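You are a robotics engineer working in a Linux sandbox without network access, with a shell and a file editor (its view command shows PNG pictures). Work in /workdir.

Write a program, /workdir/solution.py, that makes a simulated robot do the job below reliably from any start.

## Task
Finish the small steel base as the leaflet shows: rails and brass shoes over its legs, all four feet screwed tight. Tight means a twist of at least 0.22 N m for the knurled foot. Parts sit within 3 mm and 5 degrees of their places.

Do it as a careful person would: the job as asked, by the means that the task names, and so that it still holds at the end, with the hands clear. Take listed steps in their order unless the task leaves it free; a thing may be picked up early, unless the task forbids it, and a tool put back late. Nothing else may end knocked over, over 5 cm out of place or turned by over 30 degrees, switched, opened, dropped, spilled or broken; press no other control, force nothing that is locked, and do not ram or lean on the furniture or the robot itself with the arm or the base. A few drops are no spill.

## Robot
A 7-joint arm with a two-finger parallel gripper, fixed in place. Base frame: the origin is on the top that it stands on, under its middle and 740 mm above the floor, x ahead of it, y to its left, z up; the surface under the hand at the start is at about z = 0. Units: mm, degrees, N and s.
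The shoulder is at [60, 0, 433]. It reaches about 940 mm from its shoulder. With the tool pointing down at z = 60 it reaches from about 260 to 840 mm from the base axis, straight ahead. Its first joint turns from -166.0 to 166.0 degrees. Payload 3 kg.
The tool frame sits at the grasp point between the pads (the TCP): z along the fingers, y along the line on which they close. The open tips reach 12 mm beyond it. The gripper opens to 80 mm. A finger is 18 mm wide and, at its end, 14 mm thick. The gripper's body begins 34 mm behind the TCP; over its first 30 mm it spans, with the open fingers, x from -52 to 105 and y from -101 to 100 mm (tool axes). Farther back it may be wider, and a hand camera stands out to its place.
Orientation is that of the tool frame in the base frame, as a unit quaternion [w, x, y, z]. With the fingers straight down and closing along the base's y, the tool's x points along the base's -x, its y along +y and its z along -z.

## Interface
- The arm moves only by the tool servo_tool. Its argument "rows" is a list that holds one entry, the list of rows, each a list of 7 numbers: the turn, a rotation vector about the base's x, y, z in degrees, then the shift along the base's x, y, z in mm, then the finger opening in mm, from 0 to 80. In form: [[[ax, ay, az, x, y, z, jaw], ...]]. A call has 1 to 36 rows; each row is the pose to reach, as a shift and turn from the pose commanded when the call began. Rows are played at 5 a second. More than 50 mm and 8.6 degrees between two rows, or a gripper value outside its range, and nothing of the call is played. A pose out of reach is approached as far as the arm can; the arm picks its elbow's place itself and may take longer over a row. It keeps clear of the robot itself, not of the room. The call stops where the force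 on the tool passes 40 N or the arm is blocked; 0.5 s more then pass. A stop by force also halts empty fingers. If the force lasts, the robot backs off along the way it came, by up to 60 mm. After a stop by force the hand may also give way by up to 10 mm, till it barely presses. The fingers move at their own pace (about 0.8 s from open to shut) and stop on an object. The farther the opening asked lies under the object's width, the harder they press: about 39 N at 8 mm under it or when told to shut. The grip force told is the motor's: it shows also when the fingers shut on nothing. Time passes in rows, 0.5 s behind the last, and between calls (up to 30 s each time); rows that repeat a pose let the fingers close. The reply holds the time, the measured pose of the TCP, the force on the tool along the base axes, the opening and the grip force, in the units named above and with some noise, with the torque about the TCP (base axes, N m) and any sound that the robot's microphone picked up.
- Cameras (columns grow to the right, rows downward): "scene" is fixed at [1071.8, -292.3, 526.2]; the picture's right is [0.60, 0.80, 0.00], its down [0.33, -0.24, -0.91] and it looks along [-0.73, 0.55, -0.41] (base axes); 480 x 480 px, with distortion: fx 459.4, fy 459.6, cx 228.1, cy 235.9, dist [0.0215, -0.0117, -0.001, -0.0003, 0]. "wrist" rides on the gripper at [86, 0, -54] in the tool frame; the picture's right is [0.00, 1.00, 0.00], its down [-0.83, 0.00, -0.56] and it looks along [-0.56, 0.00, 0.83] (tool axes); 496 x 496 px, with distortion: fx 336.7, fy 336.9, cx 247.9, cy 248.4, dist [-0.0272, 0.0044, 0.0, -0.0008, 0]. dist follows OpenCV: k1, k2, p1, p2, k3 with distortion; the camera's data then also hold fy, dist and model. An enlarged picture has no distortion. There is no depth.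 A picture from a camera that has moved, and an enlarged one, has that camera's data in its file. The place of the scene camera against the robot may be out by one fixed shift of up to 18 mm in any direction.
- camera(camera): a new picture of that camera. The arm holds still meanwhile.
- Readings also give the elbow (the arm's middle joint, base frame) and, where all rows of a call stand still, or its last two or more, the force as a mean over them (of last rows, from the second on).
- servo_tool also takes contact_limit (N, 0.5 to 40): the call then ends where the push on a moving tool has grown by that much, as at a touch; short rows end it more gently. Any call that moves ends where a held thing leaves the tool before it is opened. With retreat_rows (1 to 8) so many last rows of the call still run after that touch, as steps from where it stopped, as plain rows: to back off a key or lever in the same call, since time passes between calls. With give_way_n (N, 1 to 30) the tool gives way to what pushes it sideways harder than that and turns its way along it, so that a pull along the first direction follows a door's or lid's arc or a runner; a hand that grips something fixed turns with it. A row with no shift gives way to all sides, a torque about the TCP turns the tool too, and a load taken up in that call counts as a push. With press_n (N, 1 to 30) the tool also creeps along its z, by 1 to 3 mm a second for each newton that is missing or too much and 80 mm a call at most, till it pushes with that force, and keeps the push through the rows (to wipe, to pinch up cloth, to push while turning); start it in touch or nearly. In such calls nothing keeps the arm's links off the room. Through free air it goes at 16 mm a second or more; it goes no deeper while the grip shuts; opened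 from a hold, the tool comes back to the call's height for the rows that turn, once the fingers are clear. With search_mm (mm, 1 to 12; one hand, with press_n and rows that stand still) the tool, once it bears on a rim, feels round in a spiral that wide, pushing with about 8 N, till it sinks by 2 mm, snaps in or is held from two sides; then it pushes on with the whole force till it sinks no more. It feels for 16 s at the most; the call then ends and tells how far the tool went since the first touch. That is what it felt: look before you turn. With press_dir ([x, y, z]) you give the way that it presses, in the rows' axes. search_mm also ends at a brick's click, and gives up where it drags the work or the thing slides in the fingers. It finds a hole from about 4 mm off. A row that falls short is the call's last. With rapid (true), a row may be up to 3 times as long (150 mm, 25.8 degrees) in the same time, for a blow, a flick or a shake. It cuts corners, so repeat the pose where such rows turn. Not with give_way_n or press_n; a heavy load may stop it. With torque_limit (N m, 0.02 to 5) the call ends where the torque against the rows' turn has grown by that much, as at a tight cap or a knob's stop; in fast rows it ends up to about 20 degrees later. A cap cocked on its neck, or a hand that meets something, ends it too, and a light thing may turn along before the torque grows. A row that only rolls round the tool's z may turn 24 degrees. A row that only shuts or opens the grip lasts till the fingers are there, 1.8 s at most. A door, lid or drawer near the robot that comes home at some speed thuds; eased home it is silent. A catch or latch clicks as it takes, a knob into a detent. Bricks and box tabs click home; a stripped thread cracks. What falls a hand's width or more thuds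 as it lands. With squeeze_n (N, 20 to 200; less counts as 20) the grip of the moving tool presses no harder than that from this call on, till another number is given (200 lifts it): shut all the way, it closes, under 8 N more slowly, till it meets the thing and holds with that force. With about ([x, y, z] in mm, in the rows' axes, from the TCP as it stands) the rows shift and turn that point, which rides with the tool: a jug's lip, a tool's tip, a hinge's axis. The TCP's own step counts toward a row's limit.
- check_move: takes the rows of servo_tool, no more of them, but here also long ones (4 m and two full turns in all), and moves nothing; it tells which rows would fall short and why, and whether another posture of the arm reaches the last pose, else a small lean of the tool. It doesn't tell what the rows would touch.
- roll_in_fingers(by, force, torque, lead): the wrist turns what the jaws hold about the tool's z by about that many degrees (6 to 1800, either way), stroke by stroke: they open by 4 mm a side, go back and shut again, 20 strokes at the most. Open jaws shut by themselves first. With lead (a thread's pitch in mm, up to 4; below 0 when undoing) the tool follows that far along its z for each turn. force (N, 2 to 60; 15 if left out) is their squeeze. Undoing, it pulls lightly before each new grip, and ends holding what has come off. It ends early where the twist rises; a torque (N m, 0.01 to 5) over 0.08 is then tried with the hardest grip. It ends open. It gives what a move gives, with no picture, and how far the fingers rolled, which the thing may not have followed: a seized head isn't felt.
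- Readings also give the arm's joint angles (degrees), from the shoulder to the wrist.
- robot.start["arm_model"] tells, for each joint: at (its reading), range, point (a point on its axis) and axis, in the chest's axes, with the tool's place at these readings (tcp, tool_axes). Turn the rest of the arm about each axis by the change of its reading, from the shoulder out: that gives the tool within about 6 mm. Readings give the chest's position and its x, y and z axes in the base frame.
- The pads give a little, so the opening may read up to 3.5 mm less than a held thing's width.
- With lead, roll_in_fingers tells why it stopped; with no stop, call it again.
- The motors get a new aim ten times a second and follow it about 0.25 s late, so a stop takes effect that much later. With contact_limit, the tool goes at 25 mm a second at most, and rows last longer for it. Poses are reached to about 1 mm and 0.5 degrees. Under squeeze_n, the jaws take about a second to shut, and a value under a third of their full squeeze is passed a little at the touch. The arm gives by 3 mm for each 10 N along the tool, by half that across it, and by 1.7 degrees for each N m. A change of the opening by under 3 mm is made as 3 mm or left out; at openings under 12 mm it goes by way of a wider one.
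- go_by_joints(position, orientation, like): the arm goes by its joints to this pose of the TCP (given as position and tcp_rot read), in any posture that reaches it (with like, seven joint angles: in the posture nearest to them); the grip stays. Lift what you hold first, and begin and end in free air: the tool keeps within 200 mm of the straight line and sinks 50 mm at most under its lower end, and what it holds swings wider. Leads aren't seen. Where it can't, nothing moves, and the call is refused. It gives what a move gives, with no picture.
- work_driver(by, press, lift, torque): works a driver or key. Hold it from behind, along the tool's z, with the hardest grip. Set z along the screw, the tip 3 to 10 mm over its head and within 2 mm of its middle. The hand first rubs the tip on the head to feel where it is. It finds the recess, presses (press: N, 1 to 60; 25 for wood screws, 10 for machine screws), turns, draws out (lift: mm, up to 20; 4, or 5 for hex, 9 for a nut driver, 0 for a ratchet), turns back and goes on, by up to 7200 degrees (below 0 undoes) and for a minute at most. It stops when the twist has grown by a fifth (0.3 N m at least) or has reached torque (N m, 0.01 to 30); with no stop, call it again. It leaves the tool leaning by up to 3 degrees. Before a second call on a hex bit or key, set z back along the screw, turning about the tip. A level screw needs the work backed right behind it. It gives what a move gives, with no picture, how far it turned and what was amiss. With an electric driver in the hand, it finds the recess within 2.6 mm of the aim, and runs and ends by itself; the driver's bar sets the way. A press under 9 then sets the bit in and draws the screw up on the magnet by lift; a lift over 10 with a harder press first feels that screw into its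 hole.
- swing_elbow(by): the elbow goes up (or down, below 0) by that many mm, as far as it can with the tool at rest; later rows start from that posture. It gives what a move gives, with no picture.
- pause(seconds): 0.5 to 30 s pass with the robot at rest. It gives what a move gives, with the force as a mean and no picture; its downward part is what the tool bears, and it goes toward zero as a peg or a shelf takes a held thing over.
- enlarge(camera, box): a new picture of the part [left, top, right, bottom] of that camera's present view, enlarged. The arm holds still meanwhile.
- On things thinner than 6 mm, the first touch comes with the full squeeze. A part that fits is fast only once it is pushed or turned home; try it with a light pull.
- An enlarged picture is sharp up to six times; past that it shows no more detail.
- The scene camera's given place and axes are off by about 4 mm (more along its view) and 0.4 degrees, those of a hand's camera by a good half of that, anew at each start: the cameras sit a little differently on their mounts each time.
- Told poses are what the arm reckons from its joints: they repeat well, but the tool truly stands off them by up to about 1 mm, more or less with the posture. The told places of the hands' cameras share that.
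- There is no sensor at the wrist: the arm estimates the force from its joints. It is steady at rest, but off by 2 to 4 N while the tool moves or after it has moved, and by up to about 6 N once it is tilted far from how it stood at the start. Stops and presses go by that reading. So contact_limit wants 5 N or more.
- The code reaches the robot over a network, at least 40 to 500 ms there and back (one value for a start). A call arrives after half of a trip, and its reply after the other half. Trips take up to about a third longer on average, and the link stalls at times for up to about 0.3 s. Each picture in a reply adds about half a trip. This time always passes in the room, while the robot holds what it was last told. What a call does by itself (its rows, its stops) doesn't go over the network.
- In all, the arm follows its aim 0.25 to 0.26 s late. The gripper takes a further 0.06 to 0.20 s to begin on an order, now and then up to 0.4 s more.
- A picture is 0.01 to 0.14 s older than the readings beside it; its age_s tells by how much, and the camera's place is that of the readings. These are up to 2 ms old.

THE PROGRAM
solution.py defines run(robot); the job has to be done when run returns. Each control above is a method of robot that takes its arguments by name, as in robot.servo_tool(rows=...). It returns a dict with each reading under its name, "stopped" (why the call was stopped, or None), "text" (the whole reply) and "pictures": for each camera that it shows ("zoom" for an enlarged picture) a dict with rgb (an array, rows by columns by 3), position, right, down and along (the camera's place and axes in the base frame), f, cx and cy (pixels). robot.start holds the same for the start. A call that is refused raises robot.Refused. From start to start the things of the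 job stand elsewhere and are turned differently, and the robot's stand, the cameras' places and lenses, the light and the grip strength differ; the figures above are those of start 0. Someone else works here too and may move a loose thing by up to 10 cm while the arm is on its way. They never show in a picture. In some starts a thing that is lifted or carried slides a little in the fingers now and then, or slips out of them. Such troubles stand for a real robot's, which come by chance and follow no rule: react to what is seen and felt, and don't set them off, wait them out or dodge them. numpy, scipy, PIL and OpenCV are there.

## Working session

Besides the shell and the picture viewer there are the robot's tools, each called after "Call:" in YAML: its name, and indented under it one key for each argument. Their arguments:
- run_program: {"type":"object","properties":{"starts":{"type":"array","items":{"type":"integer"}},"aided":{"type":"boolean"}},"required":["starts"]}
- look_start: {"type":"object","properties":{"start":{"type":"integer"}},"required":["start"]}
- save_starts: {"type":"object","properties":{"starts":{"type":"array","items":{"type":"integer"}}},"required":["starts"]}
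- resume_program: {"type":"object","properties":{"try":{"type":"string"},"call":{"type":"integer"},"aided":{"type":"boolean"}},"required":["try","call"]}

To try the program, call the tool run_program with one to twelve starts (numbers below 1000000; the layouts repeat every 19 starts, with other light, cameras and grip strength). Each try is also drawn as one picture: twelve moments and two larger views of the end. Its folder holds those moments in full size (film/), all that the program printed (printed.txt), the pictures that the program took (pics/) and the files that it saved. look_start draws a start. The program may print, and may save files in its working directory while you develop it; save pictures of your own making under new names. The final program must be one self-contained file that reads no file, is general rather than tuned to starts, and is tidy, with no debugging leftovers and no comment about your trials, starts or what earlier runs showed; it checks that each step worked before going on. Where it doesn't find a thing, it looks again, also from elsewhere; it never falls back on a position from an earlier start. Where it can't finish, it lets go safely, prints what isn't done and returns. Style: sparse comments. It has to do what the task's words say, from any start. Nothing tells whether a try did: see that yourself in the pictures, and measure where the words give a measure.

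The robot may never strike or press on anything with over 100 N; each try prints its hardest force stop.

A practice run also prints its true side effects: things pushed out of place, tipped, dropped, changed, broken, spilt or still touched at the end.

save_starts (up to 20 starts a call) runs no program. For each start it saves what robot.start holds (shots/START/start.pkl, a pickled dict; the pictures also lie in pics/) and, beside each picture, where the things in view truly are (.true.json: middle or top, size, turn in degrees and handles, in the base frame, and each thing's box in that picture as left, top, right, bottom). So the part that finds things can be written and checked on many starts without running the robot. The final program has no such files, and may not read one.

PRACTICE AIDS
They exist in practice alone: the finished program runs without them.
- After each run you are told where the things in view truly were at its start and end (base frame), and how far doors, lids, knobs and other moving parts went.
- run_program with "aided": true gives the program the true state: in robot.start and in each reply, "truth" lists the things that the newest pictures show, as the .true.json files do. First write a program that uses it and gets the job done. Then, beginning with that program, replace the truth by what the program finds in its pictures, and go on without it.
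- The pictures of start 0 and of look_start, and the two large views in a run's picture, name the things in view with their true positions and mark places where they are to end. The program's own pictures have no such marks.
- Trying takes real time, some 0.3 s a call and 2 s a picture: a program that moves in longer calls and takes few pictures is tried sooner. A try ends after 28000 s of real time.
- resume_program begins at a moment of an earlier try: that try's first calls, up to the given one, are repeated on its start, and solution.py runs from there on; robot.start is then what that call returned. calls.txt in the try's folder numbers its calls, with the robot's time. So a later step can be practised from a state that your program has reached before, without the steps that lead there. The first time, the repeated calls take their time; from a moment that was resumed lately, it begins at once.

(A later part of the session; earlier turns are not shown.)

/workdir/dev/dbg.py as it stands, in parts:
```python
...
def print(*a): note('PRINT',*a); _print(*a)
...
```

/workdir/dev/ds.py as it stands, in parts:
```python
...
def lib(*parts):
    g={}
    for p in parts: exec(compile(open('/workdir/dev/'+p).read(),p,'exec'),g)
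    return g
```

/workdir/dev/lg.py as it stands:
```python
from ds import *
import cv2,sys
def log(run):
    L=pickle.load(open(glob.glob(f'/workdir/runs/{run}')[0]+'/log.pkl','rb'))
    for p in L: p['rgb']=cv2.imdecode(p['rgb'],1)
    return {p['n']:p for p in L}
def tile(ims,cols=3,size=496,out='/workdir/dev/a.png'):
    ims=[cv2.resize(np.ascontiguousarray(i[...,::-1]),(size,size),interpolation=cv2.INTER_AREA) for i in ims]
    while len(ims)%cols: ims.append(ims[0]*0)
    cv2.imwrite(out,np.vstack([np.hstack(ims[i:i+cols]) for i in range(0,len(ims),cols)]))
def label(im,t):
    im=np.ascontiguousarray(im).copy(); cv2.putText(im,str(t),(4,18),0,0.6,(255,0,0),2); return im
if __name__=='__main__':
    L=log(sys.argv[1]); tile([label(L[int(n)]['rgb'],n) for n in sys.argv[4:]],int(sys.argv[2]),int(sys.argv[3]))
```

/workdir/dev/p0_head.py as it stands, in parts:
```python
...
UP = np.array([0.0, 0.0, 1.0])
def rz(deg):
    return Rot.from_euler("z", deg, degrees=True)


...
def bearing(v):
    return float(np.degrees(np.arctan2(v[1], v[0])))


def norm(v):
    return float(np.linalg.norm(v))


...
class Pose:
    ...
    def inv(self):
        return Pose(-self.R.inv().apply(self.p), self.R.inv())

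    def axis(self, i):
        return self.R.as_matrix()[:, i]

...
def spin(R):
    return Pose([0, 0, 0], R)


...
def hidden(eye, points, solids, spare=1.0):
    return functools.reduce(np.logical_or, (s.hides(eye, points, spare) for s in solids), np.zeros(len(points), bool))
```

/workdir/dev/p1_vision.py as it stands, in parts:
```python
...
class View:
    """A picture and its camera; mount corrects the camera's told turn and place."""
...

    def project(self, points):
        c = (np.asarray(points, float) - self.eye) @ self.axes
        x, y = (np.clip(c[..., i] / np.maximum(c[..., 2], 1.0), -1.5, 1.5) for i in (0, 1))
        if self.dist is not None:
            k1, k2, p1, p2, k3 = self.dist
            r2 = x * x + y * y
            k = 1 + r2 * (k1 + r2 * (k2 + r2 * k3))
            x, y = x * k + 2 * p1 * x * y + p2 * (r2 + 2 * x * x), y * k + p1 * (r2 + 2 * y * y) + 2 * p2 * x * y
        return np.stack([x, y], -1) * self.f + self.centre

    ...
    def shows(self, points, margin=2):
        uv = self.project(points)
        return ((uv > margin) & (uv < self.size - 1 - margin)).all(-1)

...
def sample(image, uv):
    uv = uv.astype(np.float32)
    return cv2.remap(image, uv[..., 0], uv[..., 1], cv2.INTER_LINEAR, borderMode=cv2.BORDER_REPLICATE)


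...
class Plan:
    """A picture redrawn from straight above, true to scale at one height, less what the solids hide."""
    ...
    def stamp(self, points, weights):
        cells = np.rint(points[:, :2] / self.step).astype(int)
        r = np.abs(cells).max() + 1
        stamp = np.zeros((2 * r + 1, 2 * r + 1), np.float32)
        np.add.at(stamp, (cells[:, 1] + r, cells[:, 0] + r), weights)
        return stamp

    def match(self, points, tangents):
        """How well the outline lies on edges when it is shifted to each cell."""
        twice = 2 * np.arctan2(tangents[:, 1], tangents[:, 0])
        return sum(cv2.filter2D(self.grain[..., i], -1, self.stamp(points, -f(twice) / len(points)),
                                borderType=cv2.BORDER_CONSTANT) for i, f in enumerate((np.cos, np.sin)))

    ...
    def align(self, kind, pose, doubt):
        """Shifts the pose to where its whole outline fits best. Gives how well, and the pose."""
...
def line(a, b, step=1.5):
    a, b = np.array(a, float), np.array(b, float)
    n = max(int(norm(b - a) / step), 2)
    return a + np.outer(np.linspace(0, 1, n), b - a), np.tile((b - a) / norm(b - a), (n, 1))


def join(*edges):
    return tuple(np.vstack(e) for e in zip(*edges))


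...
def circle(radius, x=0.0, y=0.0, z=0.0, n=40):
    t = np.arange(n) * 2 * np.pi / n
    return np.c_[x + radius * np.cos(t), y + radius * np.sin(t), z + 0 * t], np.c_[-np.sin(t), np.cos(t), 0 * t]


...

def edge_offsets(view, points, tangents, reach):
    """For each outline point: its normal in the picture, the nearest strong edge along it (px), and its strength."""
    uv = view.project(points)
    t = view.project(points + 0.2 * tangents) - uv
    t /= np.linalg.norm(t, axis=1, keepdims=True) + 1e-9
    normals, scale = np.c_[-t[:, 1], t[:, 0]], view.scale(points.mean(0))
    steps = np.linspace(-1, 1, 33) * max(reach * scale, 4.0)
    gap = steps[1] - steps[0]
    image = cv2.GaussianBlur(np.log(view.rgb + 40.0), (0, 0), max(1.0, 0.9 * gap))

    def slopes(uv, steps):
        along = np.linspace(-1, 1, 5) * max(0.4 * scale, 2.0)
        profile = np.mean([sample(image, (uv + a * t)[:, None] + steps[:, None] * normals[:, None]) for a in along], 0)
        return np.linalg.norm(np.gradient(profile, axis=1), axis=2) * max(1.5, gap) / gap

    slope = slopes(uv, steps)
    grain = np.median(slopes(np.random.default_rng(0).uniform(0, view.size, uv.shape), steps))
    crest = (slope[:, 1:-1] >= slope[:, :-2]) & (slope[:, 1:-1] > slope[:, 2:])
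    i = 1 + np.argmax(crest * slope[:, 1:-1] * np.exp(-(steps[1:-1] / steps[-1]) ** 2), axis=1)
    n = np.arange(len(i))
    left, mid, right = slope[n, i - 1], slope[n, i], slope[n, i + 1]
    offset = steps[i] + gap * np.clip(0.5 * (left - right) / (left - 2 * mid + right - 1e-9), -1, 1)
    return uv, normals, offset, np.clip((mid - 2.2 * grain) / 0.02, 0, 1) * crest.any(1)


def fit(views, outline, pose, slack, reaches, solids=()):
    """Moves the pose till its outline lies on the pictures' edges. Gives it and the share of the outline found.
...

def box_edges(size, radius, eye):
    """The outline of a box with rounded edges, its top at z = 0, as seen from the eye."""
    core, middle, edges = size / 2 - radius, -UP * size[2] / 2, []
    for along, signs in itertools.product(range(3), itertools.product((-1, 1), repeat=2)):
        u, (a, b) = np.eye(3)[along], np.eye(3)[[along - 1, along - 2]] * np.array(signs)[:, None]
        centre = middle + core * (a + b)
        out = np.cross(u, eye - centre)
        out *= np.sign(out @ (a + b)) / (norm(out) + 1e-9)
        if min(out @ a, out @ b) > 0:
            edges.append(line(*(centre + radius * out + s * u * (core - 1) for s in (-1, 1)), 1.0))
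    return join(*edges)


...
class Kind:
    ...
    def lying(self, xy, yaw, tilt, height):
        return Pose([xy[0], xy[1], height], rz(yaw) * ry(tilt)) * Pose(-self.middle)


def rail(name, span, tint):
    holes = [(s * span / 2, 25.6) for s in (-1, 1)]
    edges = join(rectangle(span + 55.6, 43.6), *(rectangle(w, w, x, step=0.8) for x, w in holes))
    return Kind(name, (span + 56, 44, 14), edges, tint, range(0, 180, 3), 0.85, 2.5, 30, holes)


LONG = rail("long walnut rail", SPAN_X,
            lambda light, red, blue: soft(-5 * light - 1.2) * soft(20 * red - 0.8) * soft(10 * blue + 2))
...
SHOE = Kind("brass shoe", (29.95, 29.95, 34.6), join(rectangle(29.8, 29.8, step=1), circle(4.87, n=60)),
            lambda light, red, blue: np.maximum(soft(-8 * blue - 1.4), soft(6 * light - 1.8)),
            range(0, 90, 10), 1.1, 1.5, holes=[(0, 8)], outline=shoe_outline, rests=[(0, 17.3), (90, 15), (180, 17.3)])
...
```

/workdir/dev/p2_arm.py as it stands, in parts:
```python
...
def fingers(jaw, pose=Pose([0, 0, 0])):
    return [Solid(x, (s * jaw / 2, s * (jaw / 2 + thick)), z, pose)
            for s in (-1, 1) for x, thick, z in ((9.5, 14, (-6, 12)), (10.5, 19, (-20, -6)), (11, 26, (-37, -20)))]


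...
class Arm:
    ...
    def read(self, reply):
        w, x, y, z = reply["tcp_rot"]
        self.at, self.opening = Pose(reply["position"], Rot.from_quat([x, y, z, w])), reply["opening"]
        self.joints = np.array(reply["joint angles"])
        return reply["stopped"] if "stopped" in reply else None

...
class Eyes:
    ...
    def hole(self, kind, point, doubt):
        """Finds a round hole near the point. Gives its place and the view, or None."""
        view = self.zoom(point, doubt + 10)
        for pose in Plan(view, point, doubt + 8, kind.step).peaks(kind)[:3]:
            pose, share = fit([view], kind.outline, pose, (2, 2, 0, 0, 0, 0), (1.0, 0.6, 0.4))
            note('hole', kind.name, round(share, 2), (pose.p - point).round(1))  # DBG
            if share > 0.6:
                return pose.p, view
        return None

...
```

View /workdir/dev/a.png

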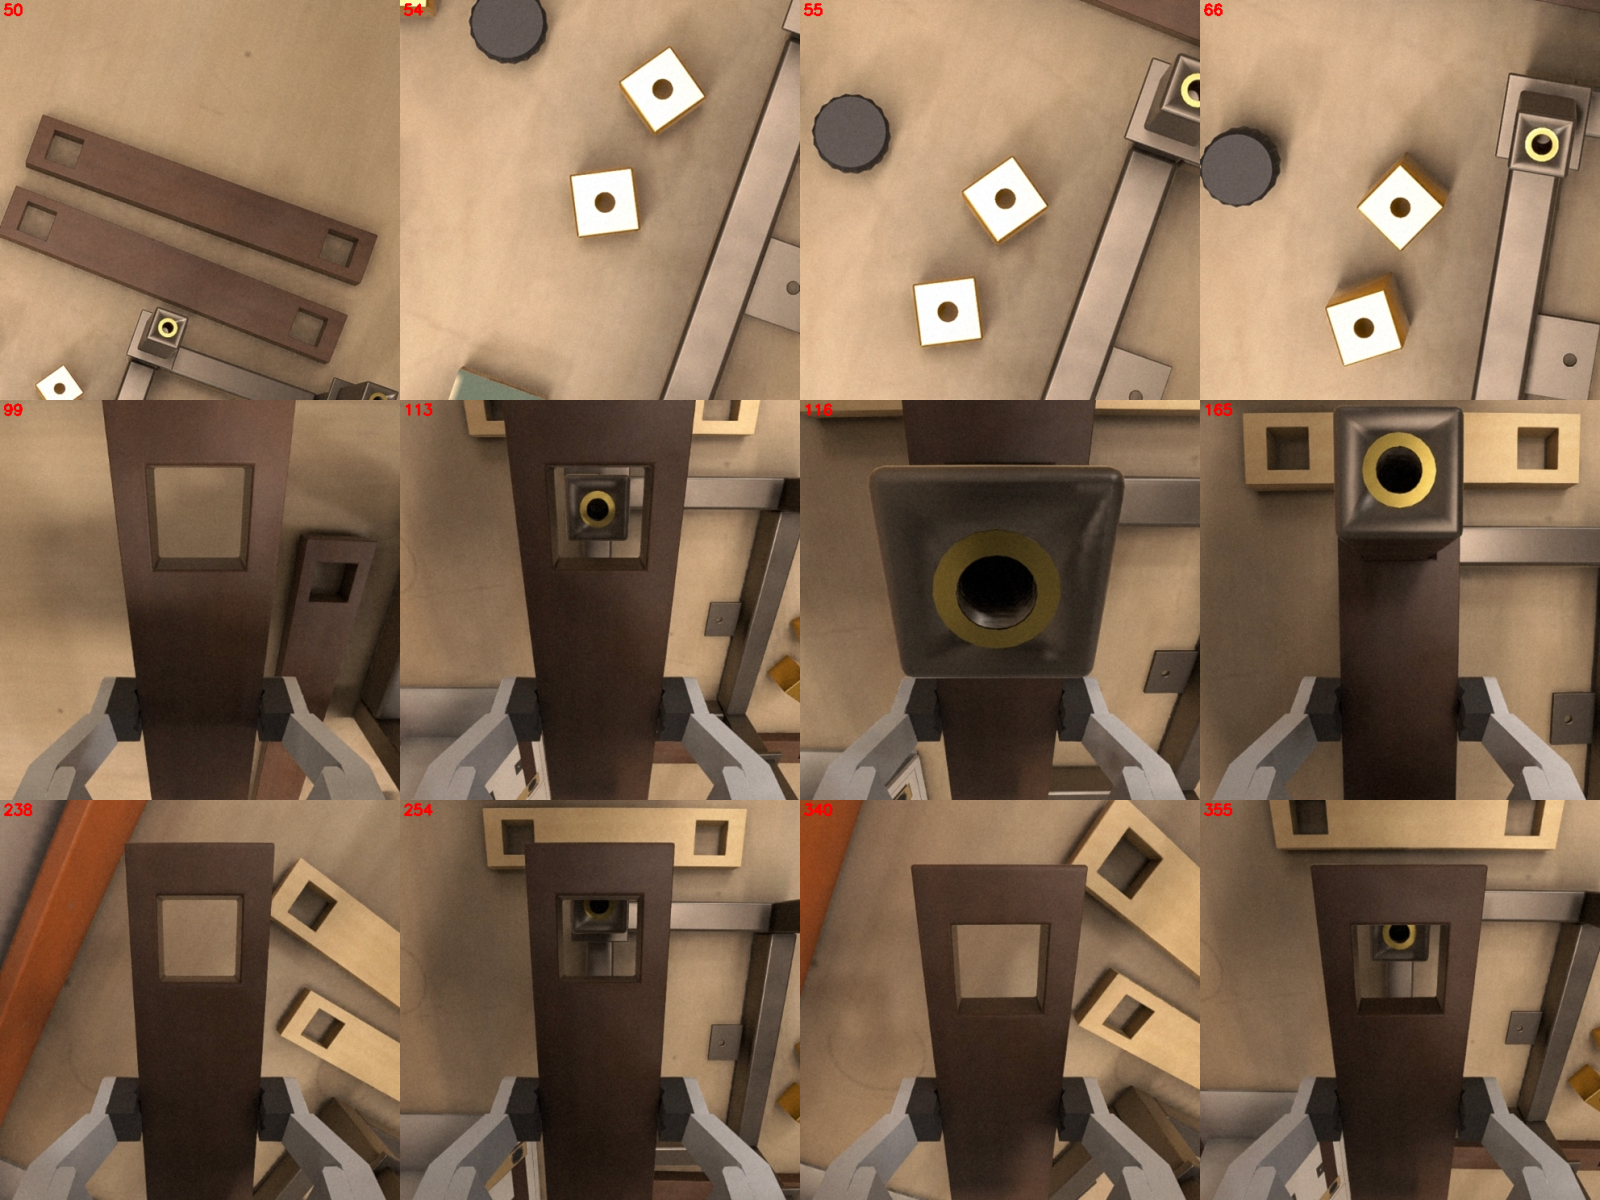

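```bash
cd /workdir/dev; cat > v1.py <<'E'
from lg import *
g=lib('p0_head.py','p1_vision.py','p2_arm.py','p3_room.py','p4_plan.py','p5_job.py'); g['note']=lambda *a:None; globals().update(g)
np.set_printoptions(suppress=True,linewidth=200,precision=2)
def tcp(p): w,x,y,z=p['quat']; return Pose(p['tcp'],Rot.from_quat([x,y,z,w]))
def view_of(p,mount): return View(p,np.array(mount),fingers(p['opening'],tcp(p)))
def draw(view,kind,pose,im=None,col=(0,255,0),up=1):
    if im is None: im=cv2.resize(view.rgb.astype(np.uint8),None,fx=up,fy=up,interpolation=cv2.INTER_CUBIC)
    pts=pose(kind.outline(pose.inv()(view.eye))[0])
    for u,v in (view.project(pts)+.5)*up-.5:
        if 0<=u<im.shape[1]-1 and 0<=v<im.shape[0]-1: cv2.circle(im,(int(round(u)),int(round(v))),1,col,-1)
    return im
def crop(im,c,h):
    u,v=np.clip(c,h,im.shape[0]-h).astype(int); return im[v-h:v+h,u-h:u+h]
if __name__=='__main__':
    L=log('015_start4'); M=[-0.07,-0.21,0.05,0.62,-1.33,-4.63]; ims=[]
    for n,xy,yaw in ((54,(508,173),-153),(55,(567,165),-125),(66,(567,165),-125)):
        view=view_of(L[n],M); kind=SHOE; mid=np.array([*xy,17.3]); plan=Plan(view,mid,55,1.0)
        for tilt,height in kind.rests:
            yaws=range(0,360,15) if 0<tilt<180 else range(0,90,10)
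            sc,start=max((plan.align(kind,kind.lying(mid,y,tilt,height),16) for y in yaws),key=lambda a:a[0])
            upward=np.abs(start.R.inv().apply(UP))
            found,share=fit([view],kind.outline,start,(*(3-2*upward),*(4*upward)),(2.5,1.2,.7))
            ims.append(label(crop(draw(view,kind,found,up=4),view.project(mid)*4,280),f'{n} {tilt} {sc:.2f} {share:.2f}'))
    tile(ims,3,400)
E
python3 v1.py
```

```text
(no output)
```

View /workdir/dev/a.png

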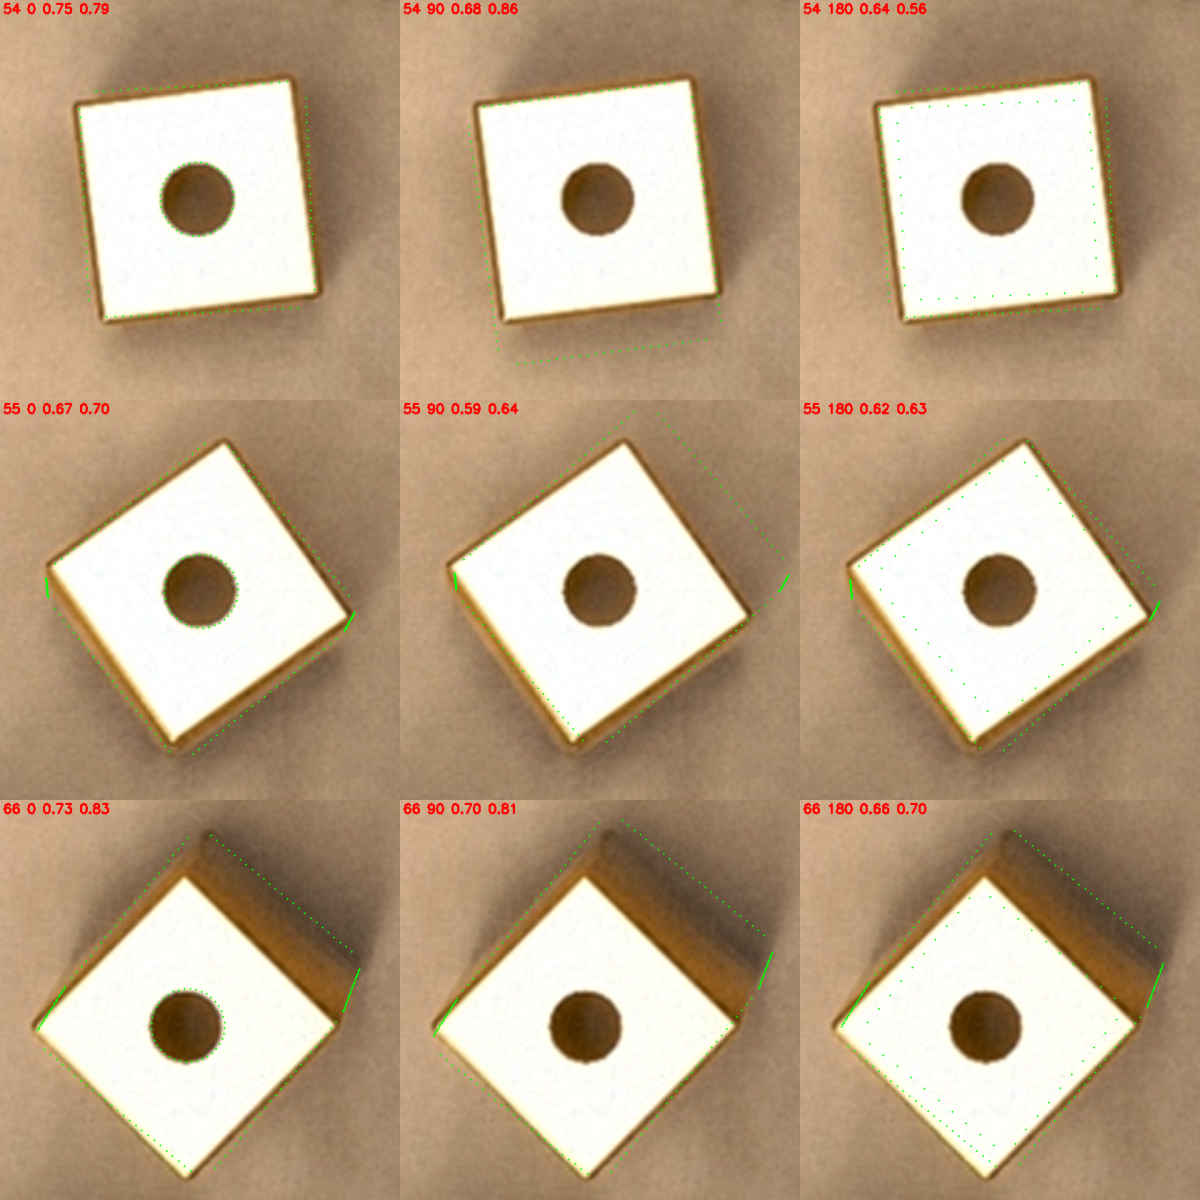

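```bash
cd /workdir/dev; cat > ed.py <<'E'
def sub(f,a,b,n=1):
    s=open('/workdir/dev/'+f).read(); assert s.count(a)>=1,(f,a); open('/workdir/dev/'+f,'w').write(s.replace(a,b) if n==0 else s.replace(a,b,n))
def cut(f,a,b,new):
    s=open('/workdir/dev/'+f).read(); i=s.index(a); j=s.index(b,i) if b else len(s); open('/workdir/dev/'+f,'w').write(s[:i]+new+s[j:])
E
python3 - <<'E'
from ed import *
f='p1_vision.py'
cut(f,'def edge_offsets(','def box_edges(','''def crests(view, points, tangents, reach, fewest):
    """Looks reach mm, or fewest pixels, to both sides of an outline for edges that run along it.

    Gives for each point its normal in the picture and its weight, then the steps (px) and the slopes across it.
    """
    uv, scale = view.project(points), view.scale(points.mean(0))
    t = view.project(points + 0.2 * tangents) - uv
    length = np.linalg.norm(t, axis=1, keepdims=True) + 1e-9
    t /= length
    normals, steps = np.c_[-t[:, 1], t[:, 0]], np.linspace(-1, 1, 41) * max(reach * scale, fewest)
    spacing = steps[1] - steps[0]
    image = view.smooth(round(max(1.0, 0.9 * spacing), 1))

    def slopes(uv):
        along = np.linspace(-1, 1, 5) * max(0.4 * scale, 2.0)
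        profile = np.mean([sample(image, (uv + a * t)[:, None] + steps[:, None] * normals[:, None]) for a in along], 0)
        return np.linalg.norm(np.gradient(profile, axis=1), axis=2) * max(1.5, spacing) / spacing

    slope, grain = slopes(uv), np.median(slopes(np.random.default_rng(0).uniform(0, view.size, uv.shape)))
    crest = np.pad((slope[:, 1:-1] >= slope[:, :-2]) & (slope[:, 1:-1] > slope[:, 2:]), ((0, 0), (1, 1)))
    return normals, length[:, 0] / (0.2 * scale), steps, slope - 2.2 * grain, crest


def visible(view, outline, pose, solids):
    points, tangents = outline(pose.inv()(view.eye))
    keep = view.shows(pose(points), 4) & ~hidden(view.eye, pose(points), [*solids, *view.fingers])
    return points[keep], pose.R.apply(tangents[keep])


def support(view, outline, pose, solids=(), give=0.45):
    """The share of the outline that lies on sharp edges, in the direction in which that is least."""
    points, tangents = visible(view, outline, pose, solids)
    if len(points) < 12:
        return 0.0
    normals, weight, steps, slope, crest = crests(view, pose(points), tangents, 4 * give, 9)
    near = np.abs(steps) < give * view.scale(pose(points).mean(0)) + 0.8
    found = np.clip(((slope * crest)[:, near].max(1) - 1.5 * np.maximum(np.percentile(slope, 35, axis=1), 0)) / 0.012, 0, 1)
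    weight = weight[:, None] * (normals @ circle(1, n=16)[0][:8, :2].T) ** 2
    return float(np.min(found @ weight / (weight.sum(0) + 0.5)))


def fit(view, outline, pose, slack, reaches, solids=(), give=0.45):
    """Moves the pose till its outline lies on the picture's edges. Gives the share of it found there, and the pose.

    slack: how far it may shift (mm) and turn (degrees) along its own axes; reaches: how far edges are sought.
    """
    slack, x = np.array(slack, float), np.zeros(6)

    def moved(x):
        return pose * Pose(x[:3] * slack[:3], Rot.from_rotvec(x[3:] * slack[3:], degrees=True))

    for reach in reaches:
        own, tangents = visible(view, outline, moved(x), solids)
        if len(own) < 12:
            return 0.0, pose
        points, n = moved(x)(own), np.arange(len(own))
        normals, weight, steps, slope, crest = crests(view, points, tangents, reach, 4)
        i = 1 + np.argmax((crest * np.sqrt(np.maximum(slope, 0)) * np.exp(-(steps / steps[-1]) ** 2))[:, 1:-1], axis=1)
        left, mid, right = slope[n, i - 1], slope[n, i], slope[n, i + 1]
        uv, scale = view.project(points), view.scale(points.mean(0))
        offset = (steps[i] + (steps[1] - steps[0]) * np.clip(0.5 * (left - right) / (left - 2 * mid + right - 1e-9), -1, 1)) / scale
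        jac = np.array([((view.project(moved(x + d)(own)) - uv) * normals).sum(1) for d in np.eye(6) * 0.01]).T / (0.01 * scale)
        weight = weight * np.clip(mid / 0.02, 0, 1) * crest[n, i] * 30 / (weight.sum() * (0.25 * reach) ** 2)
        step = np.zeros(6)
        for width in np.geomspace(0.6, 0.2, 6) * reach:
            trust = weight / (1 + ((offset - jac @ step) / max(width, 0.7 / scale)) ** 2) ** 2
            step = np.linalg.solve(jac.T @ (jac * trust[:, None]) + np.eye(6), jac.T @ (trust * offset) - x)
        x = x + step
    return support(view, outline, moved(x), solids, give), moved(x)


''')
sub(f,'''    def project(self, points):''','''    @functools.lru_cache(8)
    def smooth(self, blur):
        return cv2.GaussianBlur(np.log(self.rgb + 40.0), (0, 0), blur)

    def project(self, points):''')
sub(f,'''        twice = 2 * np.arctan2(tangents[:, 1], tangents[:, 0])
        return sum(cv2.filter2D(self.grain[..., i], -1, self.stamp(points, -f(twice) / len(points)),''','''        twice, weight = 2 * np.arctan2(tangents[:, 1], tangents[:, 0]), np.hypot(*tangents[:, :2].T)
        return sum(cv2.filter2D(self.grain[..., i], -1, self.stamp(points, -f(twice) * weight / weight.sum()),''')
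sub(f,'''def rail(name, span, tint):
''','''def rail_outline(span, eye):
    """Edges against the background count more than those between two of the rail's faces."""
    edges, drop = [], 14 / (max(eye[2], 1) + 14)
    for x, half, facing in ((0, (span / 2 + 27.9, 21.9), 1), (span / 2, (12.7, 12.7), -1), (-span / 2, (12.7, 12.7), -1)):
        for out in np.array([[1, 0, 0], [-1, 0, 0], [0, 1, 0], [0, -1, 0]]):
            middle, along = [x, 0, 0] + out * [*half, 0], np.cross(UP, out) * [half[0] - 1.5, half[1] - 1.5, 0]
            points, tangents = line(middle - along, middle + along, 1.0 if facing < 0 or out[0] else 2.5)
            wall = facing * (eye - middle) @ out * drop > 0.7
            edges.append((points, tangents * (0.35 if wall else 1)))
            if wall:
                through = np.abs(points + (eye - points) * drop - [x, 0, 0])[:, :2].max(1) < (12 if facing < 0 else 1e4)
                edges.append((points[through] - 13.9 * UP, tangents[through]))
    return join(*edges)


def rail(name, span, tint):
''')
sub(f,'range(0, 180, 3), 0.85, 2.5, 30, holes)','range(0, 180, 3), 0.85, 2.5, 30, holes,\n                outline=functools.partial(rail_outline, span))')
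sub('p2_arm.py','pose, share = fit([view],','share, pose = fit(view,')
E
cat > v2.py <<'E'
from v1 import *
L=log('015_start4'); M=[-0.07,-0.21,0.05,0.62,-1.33,-4.63]; ims=[]
for n,xy,yaw in ((54,(508,173),-153),(55,(567,165),-125),(66,(567,165),-125),(56,(576,300),0),(57,(450,289),0)):
    view=view_of(L[n],M); kind=SHOE; mid=np.array([*xy,17.3]); plan=Plan(view,mid,55,1.0); o=[]
    for tilt,height in kind.rests:
        yaws=range(0,360,15) if 0<tilt<180 else range(0,90,10)
        sc,start=max((plan.align(kind,kind.lying(mid,y,tilt,height),16) for y in yaws),key=lambda a:a[0])
        upward=np.abs(start.R.inv().apply(UP))
        share,found=fit(view,kind.outline,start,(*(3-2*upward),*(4*upward)),(2.5,1.2,.7))
        o.append(f'{tilt}: {sc:.2f} {share:.2f} {support(view,kind.outline,found,give=.8):.2f}')
    print(n,o)
for n in (99,113,238,254,340,355,149,162,177,196,276,298):
    p=L[n]; view=view_of(p,M); T=tcp(p)
    t=min((t for t in p['truth'] if 'long' in t['name']),key=lambda t:-t['centre'][2])
    P=Pose(t['centre'],rz(t['yaw']))*Pose([0,0,7])
    if P.axis(0)@T.axis(0)<0: P=P*spin(rz(180))
    P=Pose(P.p,rz(bearing(T.axis(0)))); P=P+T.axis(1)*((T.p-P.p)@T.axis(1))
    res=[]
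    for dx in (0,-3,3,-6,6,-10,10):
        share,F=fit(view,LONG.outline,P*Pose([dx,0,0]),(3,1.5,3,1.5,3,1),(3,1.5,.8,.5)); res.append((share,F))
    print(n,' '.join(f'{s:.2f}/{(P.inv()*F).p[0]:.1f}' for s,F in res),(T.inv()*res[0][1]).p,(T.inv()*res[0][1]).R.as_rotvec(degrees=True))
    ims.append(label(draw(view,LONG,res[0][1],up=2),n))
tile(ims[:4],2,700)
E
python3 v2.py
```

```text
54 ['0: 0.82 0.99 0.99', '90: 0.68 0.68 0.87', '180: 0.74 0.74 0.79']
55 ['0: 0.76 0.90 0.91', '90: 0.61 0.74 0.82', '180: 0.67 0.60 0.72']
66 ['0: 0.72 0.84 0.89', '90: 0.68 0.78 0.81', '180: 0.64 0.56 0.68']
56 ['0: 0.74 0.67 0.71', '90: 0.71 0.72 0.82', '180: 0.64 0.49 0.58']
57 ['0: 0.74 0.75 0.77', '90: 0.66 0.76 0.87', '180: 0.65 0.61 0.63']
99 0.59/-1.1 0.54/-1.9 0.58/-0.0 0.29/-7.0 0.11/7.1 0.11/-9.6 0.11/10.3 [-57.35   0.08  -7.35] [177.37   0.02  14.9 ]
113 0.63/0.9 0.36/-2.0 0.61/1.5 0.36/-5.2 0.34/5.2 0.29/-9.5 0.33/9.2 [-55.67   0.61  -8.07] [-176.07   -0.74  -15.45]
238 0.79/-0.6 0.55/-1.0 0.34/1.7 0.23/-5.6 0.07/5.5 0.14/-9.9 0.07/10.7 [-61.31   0.2  -17.87] [176.48   0.18  29.92]
254 0.82/0.2 0.39/-3.2 0.35/2.3 0.26/-6.3 0.13/6.2 0.36/-10.2 0.58/9.3 [-60.73   0.6  -18.21] [176.43  -0.06  30.05]
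340 0.76/-0.2 0.68/-1.3 0.49/1.2 0.27/-6.1 0.17/5.0 0.27/-9.3 0.08/10.4 [-70.59   0.52 -13.29] [-176.03   -1.02  -17.27]
355 0.68/-0.1 0.26/-2.8 0.55/3.5 0.21/-6.8 0.10/6.4 0.39/-9.4 0.08/10.5 [-70.6    0.01 -10.25] [178.01   0.04  15.61]
149 0.70/-1.1 0.70/-1.1 0.34/0.6 0.10/-6.6 0.25/5.5 0.13/-9.2 0.06/10.8 [-51.58   0.24 -23.69] [-173.21   -0.65  -44.92]
162 0.60/1.5 0.68/-0.3 0.61/1.6 0.33/-6.3 0.38/6.0 0.37/-9.7 0.39/12.4 [-48.95   0.31 -23.18] [-173.87   -0.01  -46.54]
177 0.86/1.0 0.65/0.2 0.61/1.9 0.34/-5.6 0.37/6.7 0.39/-8.9 0.29/10.8 [-49.9    0.72 -23.17] [-171.04   -1.16  -45.16]
196 0.47/0.9 0.45/-0.3 0.63/3.8 0.22/-6.1 0.64/3.3 0.51/-10.7 0.49/12.0 [-49.48   0.97 -23.81] [-171.95    1.15  -50.93]
276 0.83/-0.5 0.83/-1.0 0.30/2.6 0.46/-4.0 0.11/5.9 0.33/-10.5 0.45/12.7 [-61.03   0.1  -18.11] [176.39  -0.13  29.54]
298 0.82/-0.2 0.36/-3.5 0.27/3.1 0.37/-5.2 0.16/6.8 0.34/-9.3 0.21/10.2 [-60.87   0.2  -17.78] [176.56  -0.05  28.2 ]
```

View /workdir/dev/a.png

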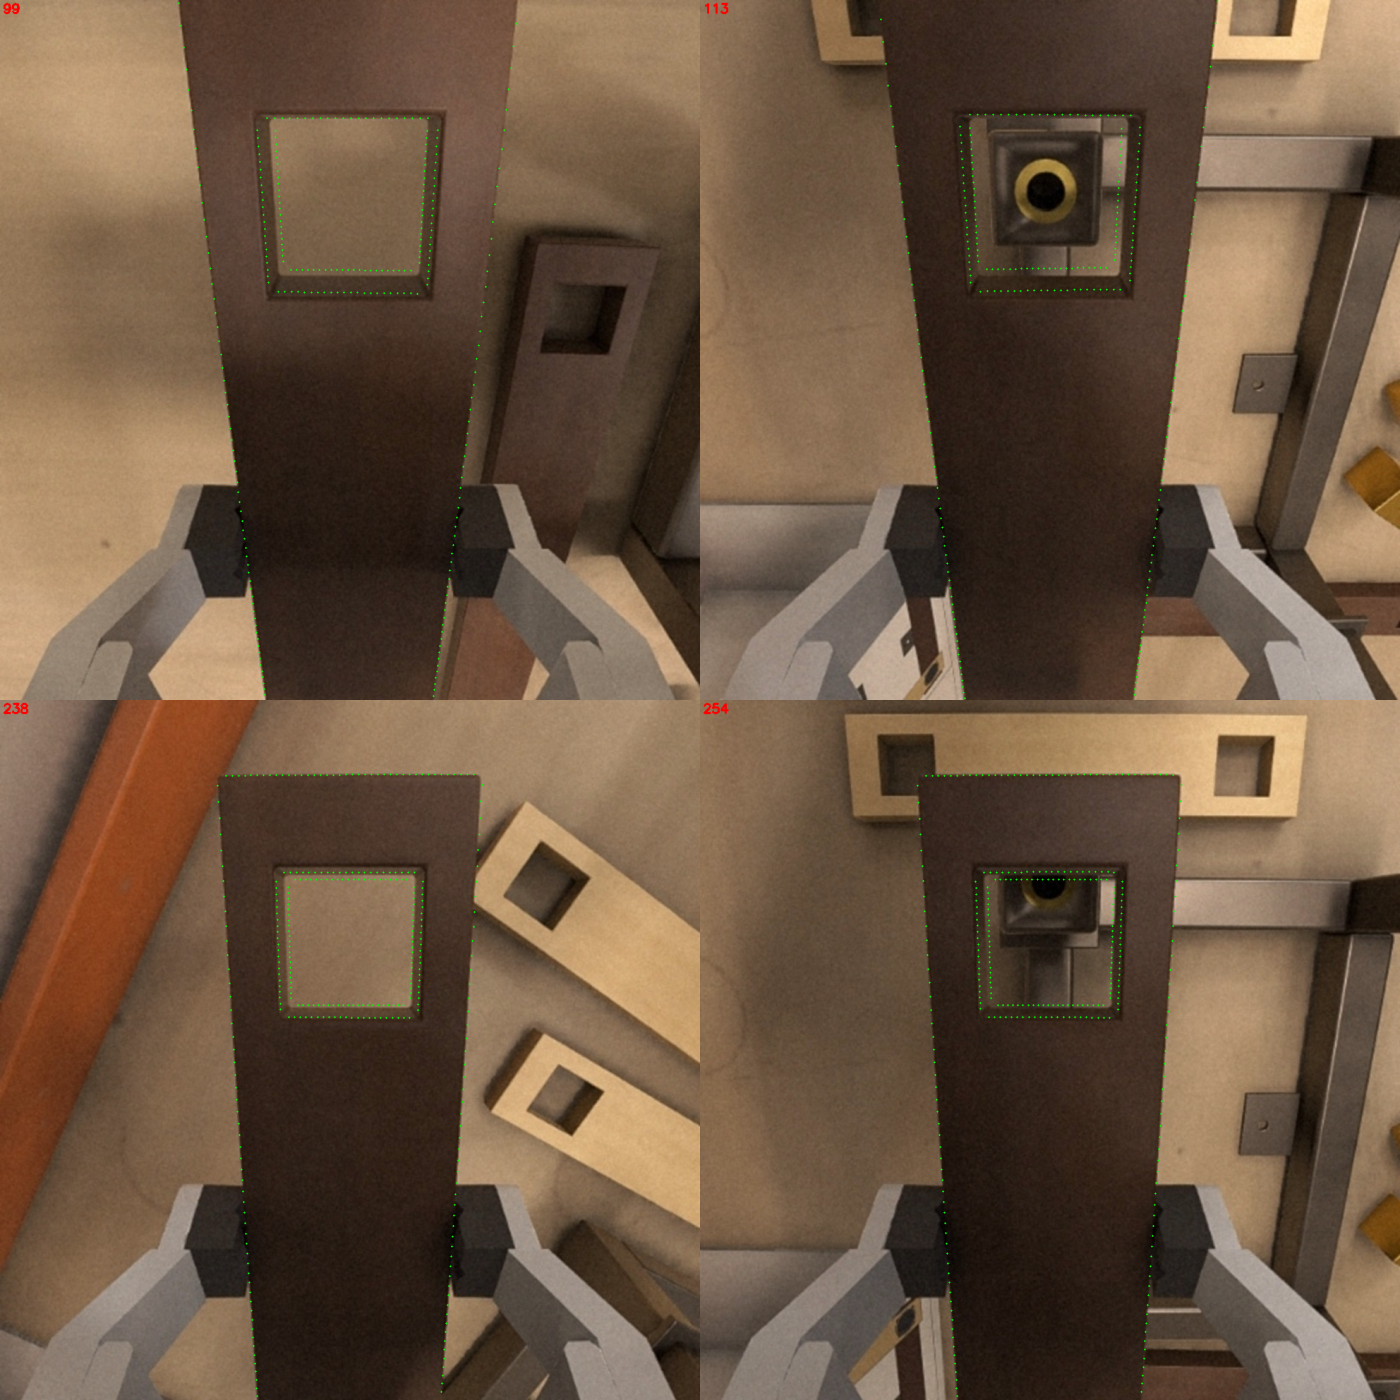

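```bash
cd /workdir/dev; cat > v3.py <<'E'
from v1 import *
from scipy.optimize import minimize
L=log('015_start4'); M=[-0.07,-0.21,0.05,0.62,-1.33,-4.63]; ims=[]; D=[]
for n in (99,238,340,149):
    p=L[n]; view=view_of(p,M); T=tcp(p)
    t=min((t for t in p['truth'] if 'long' in t['name']),key=lambda t:-t['centre'][2])
    P=Pose(np.array(t['centre'])+[0,0,7],rz(bearing(T.axis(0)))); P=P+T.axis(1)*((T.p-P.p)@T.axis(1))
    s,F=fit(view,LONG.outline,P,(3,1.5,3,1.5,3,1),(3,1.5,.8,.5))
    e=F.inv()(view.eye); print(n,'eye',e-[125,0,0])
    for ax in (0,1):
        u=np.arange(-32,32,.05); pts=np.array([125,0,0])+np.outer(u,np.eye(3)[ax]); 
        prof=np.mean([sample(np.log(view.rgb+10),view.project(F(pts+k*np.eye(3)[1-ax]))[None]).mean(-1)[0] for k in np.linspace(-6,6,25)],0)
        d=np.gradient(cv2.GaussianBlur(prof[None].astype(np.float32),(0,0),2)[0])/.05
        print('  ',ax,[(round(float(u[i]),2),round(float(d[i]),2)) for i in range(1,len(u)-1) if abs(d[i])>max(abs(d[i-1]),abs(d[i+1]),.12)])
    c=view.project(F([125,0,0])); im=crop(view.rgb,c,85); ims.append(np.clip((im/255)**.6*255,0,255).astype(np.uint8))
tile([cv2.resize(i,(500,500),interpolation=cv2.INTER_CUBIC) for i in ims[:3]],3,500)
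E
python3 v3.py
```

```text
99 eye [10.55 -3.27 73.32]
   0 [(-14.15, -0.48), (-13.3, 0.63), (-9.9, 1.01), (12.65, -1.16), (13.1, -0.98), (13.75, 0.62), (14.15, -0.12)]
   1 [(-29.15, -0.18), (-26.9, 0.29), (-26.15, 0.12), (-21.9, -0.35), (-21.5, 0.23), (-13.7, -1.36), (-13.15, 1.03), (-11.3, 1.06), (10.95, -1.19), (12.85, -0.42), (13.25, 0.99), (13.75, -0.24), (21.5, -0.41), (21.9, 1.53)]
238 eye [ 4.02 -2.09 86.59]
   0 [(-15.1, 0.13), (-14.35, 0.17), (-13.5, -0.24), (-12.9, 0.82), (-10.85, 1.1), (12.25, -1.12), (13.6, -1.63), (14.1, 0.79), (27.95, 1.49)]
   1 [(-21.7, -1.22), (-13.55, -0.67), (-13.0, 1.33), (-11.4, 1.2), (11.3, -0.84), (13.0, -0.86), (13.45, 0.23), (13.8, -0.16), (21.35, -0.17), (21.85, 1.65)]
340 eye [23.11  3.87 73.99]
   0 [(-14.7, 0.15), (-13.85, 0.18), (-13.2, -0.31), (-12.6, 0.15), (-7.4, 1.59), (13.55, -2.18), (14.05, 0.55), (26.8, 0.2), (27.45, -0.22), (27.95, 1.8)]
   1 [(-31.75, -0.2), (-28.55, 0.14), (-28.05, 0.14), (-27.65, 0.13), (-27.2, 0.15), (-21.85, -1.46), (-13.55, -1.03), (-13.0, 1.19), (-10.8, 1.62), (11.4, -0.74), (12.9, -1.12), (13.35, 0.15), (21.1, -0.18), (21.55, 1.97)]
149 eye [-18.64   1.19  97.77]
   0 [(-13.3, -0.2), (-12.7, 1.51), (9.85, -1.39), (13.55, -1.33), (14.15, 1.13), (15.5, 0.13), (27.8, 1.41)]
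   1 [(-31.0, 0.15), (-21.45, -0.52), (-13.3, -0.94), (-12.75, 1.66), (-11.15, 0.96), (11.8, -0.6), (13.15, -0.78), (13.5, 0.14), (13.8, -0.23), (21.35, -0.18), (21.85, 1.43)]
```

View /workdir/dev/a.png

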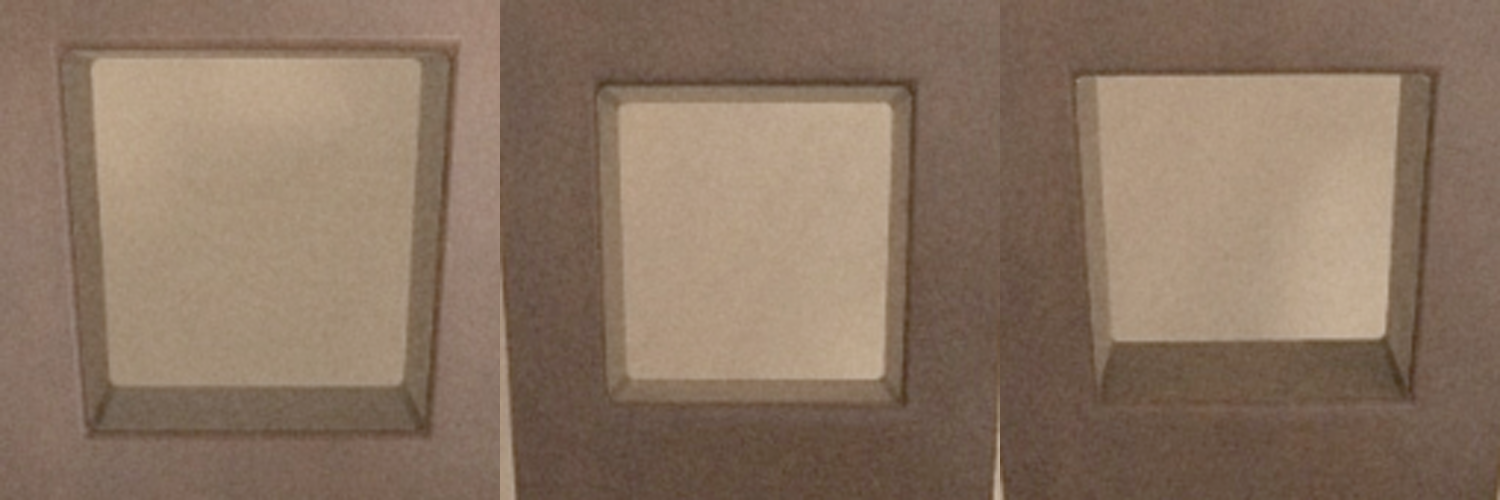

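```bash
cd /workdir/dev; python3 - <<'E'
from ed import *
f='p1_vision.py'
sub(f,'(0, (span / 2 + 27.9, 21.9), 1), (span / 2, (12.7, 12.7), -1), (-span / 2, (12.7, 12.7), -1)','(0, (span / 2 + 28, 22), 1), (span / 2, (13, 13), -1), (-span / 2, (13, 13), -1)')
sub(f,'middle, along = [x, 0, 0] + out','middle, along = [x, 0, -0.55] + out')
sub(f,'edges, drop = [], 14 / (max(eye[2], 1) + 14)','edges, drop = [], 13 / (max(eye[2], 1) + 13)')
sub(f,'(12 if facing < 0 else 1e4)','(12.3 if facing < 0 else 1e4)')
sub(f,'13.9 * UP','12.9 * UP')
sub(f,'holes = [(s * span / 2, 25.6)','holes = [(s * span / 2, 26)')
sub(f,'''    found = np.clip(((slope * crest)[:, near].max(1) - 1.5 * np.maximum(np.percentile(slope, 35, axis=1), 0)) / 0.012, 0, 1)
''','''    k = int(max(5 / (steps[1] - steps[0]), 4))
    flanks = np.lib.stride_tricks.sliding_window_view(np.pad(slope, ((0, 0), (k, k)), "edge"), k + 1, 1).min(2)
    found = np.clip(((slope - 2.0 * np.maximum(flanks[:, k:], flanks[:, :-k]) - 1.5 * grain) * crest)[:, near].max(1) / 0.012, 0, 1)
''')
sub(f,'steps, slope - 2.2 * grain, crest','steps, slope, crest, grain')
sub(f,'normals, weight, steps, slope, crest = crests','normals, weight, steps, slope, crest, grain = crests',0)
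sub(f,'np.sqrt(np.maximum(slope, 0))','np.sqrt(np.maximum(slope - 2 * grain, 0))')
sub(f,'np.clip(mid / 0.02, 0, 1)','np.clip((mid - 2.2 * grain) / 0.02, 0, 1)')
E
python3 v2.py
```

```text
54 ['0: 0.82 0.75 0.87', '90: 0.68 0.56 0.60', '180: 0.74 0.48 0.66']
55 ['0: 0.76 0.78 0.81', '90: 0.61 0.49 0.53', '180: 0.67 0.49 0.59']
66 ['0: 0.72 0.67 0.68', '90: 0.68 0.30 0.36', '180: 0.64 0.36 0.45']
56 ['0: 0.74 0.61 0.63', '90: 0.71 0.49 0.54', '180: 0.64 0.40 0.47']
57 ['0: 0.74 0.64 0.71', '90: 0.66 0.48 0.50', '180: 0.65 0.46 0.57']
99 0.99/-1.4 0.99/-1.4 0.17/2.0 0.26/-6.6 0.09/5.4 0.11/-10.4 0.12/10.5 [-57.64   0.34  -7.84] [-179.25   -0.27  -15.19]
113 0.78/0.2 0.35/-2.3 0.57/1.3 0.36/-4.6 0.37/5.6 0.17/-9.7 0.29/9.6 [-56.29   0.3   -8.6 ] [-178.67   -0.41  -15.81]
238 0.99/-0.5 0.28/-2.6 0.28/1.4 0.16/-5.3 0.04/5.7 0.14/-9.7 0.08/10.7 [-61.06   0.37 -18.35] [177.28   0.29  30.42]
254 0.99/0.2 0.32/-3.0 0.38/2.1 0.19/-6.0 0.11/6.5 0.33/-10.4 0.54/9.3 [-60.55   0.73 -18.52] [177.25   0.11  30.32]
340 0.95/-0.2 0.88/-0.3 0.49/0.8 0.31/-7.6 0.13/5.2 0.24/-9.1 0.09/10.0 [-70.94   1.14 -11.62] [-177.27   -0.42  -16.37]
355 0.94/-0.2 0.16/-1.9 0.53/3.5 0.32/-7.3 0.11/6.2 0.25/-9.8 0.10/10.3 [-70.57   0.32 -10.85] [-178.41   -0.3   -15.93]
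149 0.95/-0.7 0.95/-0.7 0.24/4.4 0.11/-6.2 0.24/5.0 0.14/-8.9 0.04/10.7 [-51.17   0.44 -23.59] [-172.48   -0.7   -45.12]
162 0.85/0.8 0.80/0.2 0.77/1.0 0.30/-6.8 0.34/5.8 0.27/-9.9 0.15/11.8 [-49.65   0.51 -23.28] [-172.19   -0.71  -45.75]
177 0.91/0.6 0.16/-2.6 0.91/1.3 0.37/-6.2 0.32/6.2 0.37/-9.2 0.22/11.1 [-50.56   0.52 -22.7 ] [-171.78   -1.2   -44.24]
196 0.39/1.1 0.33/-0.3 0.50/3.1 0.15/-7.2 0.41/3.6 0.56/-12.8 0.58/11.6 [-49.09   0.88 -24.1 ] [172.15  -1.56  51.06]
276 0.96/-0.5 0.96/-0.5 0.33/2.2 0.20/-4.7 0.14/5.2 0.29/-9.6 0.34/13.0 [-60.97   0.27 -18.27] [177.48   0.07  29.7 ]
298 0.96/0.1 0.30/-3.2 0.34/2.7 0.26/-5.4 0.11/6.7 0.31/-9.6 0.15/10.6 [-60.32   0.46 -18.35] [177.3   -0.07  29.27]
```

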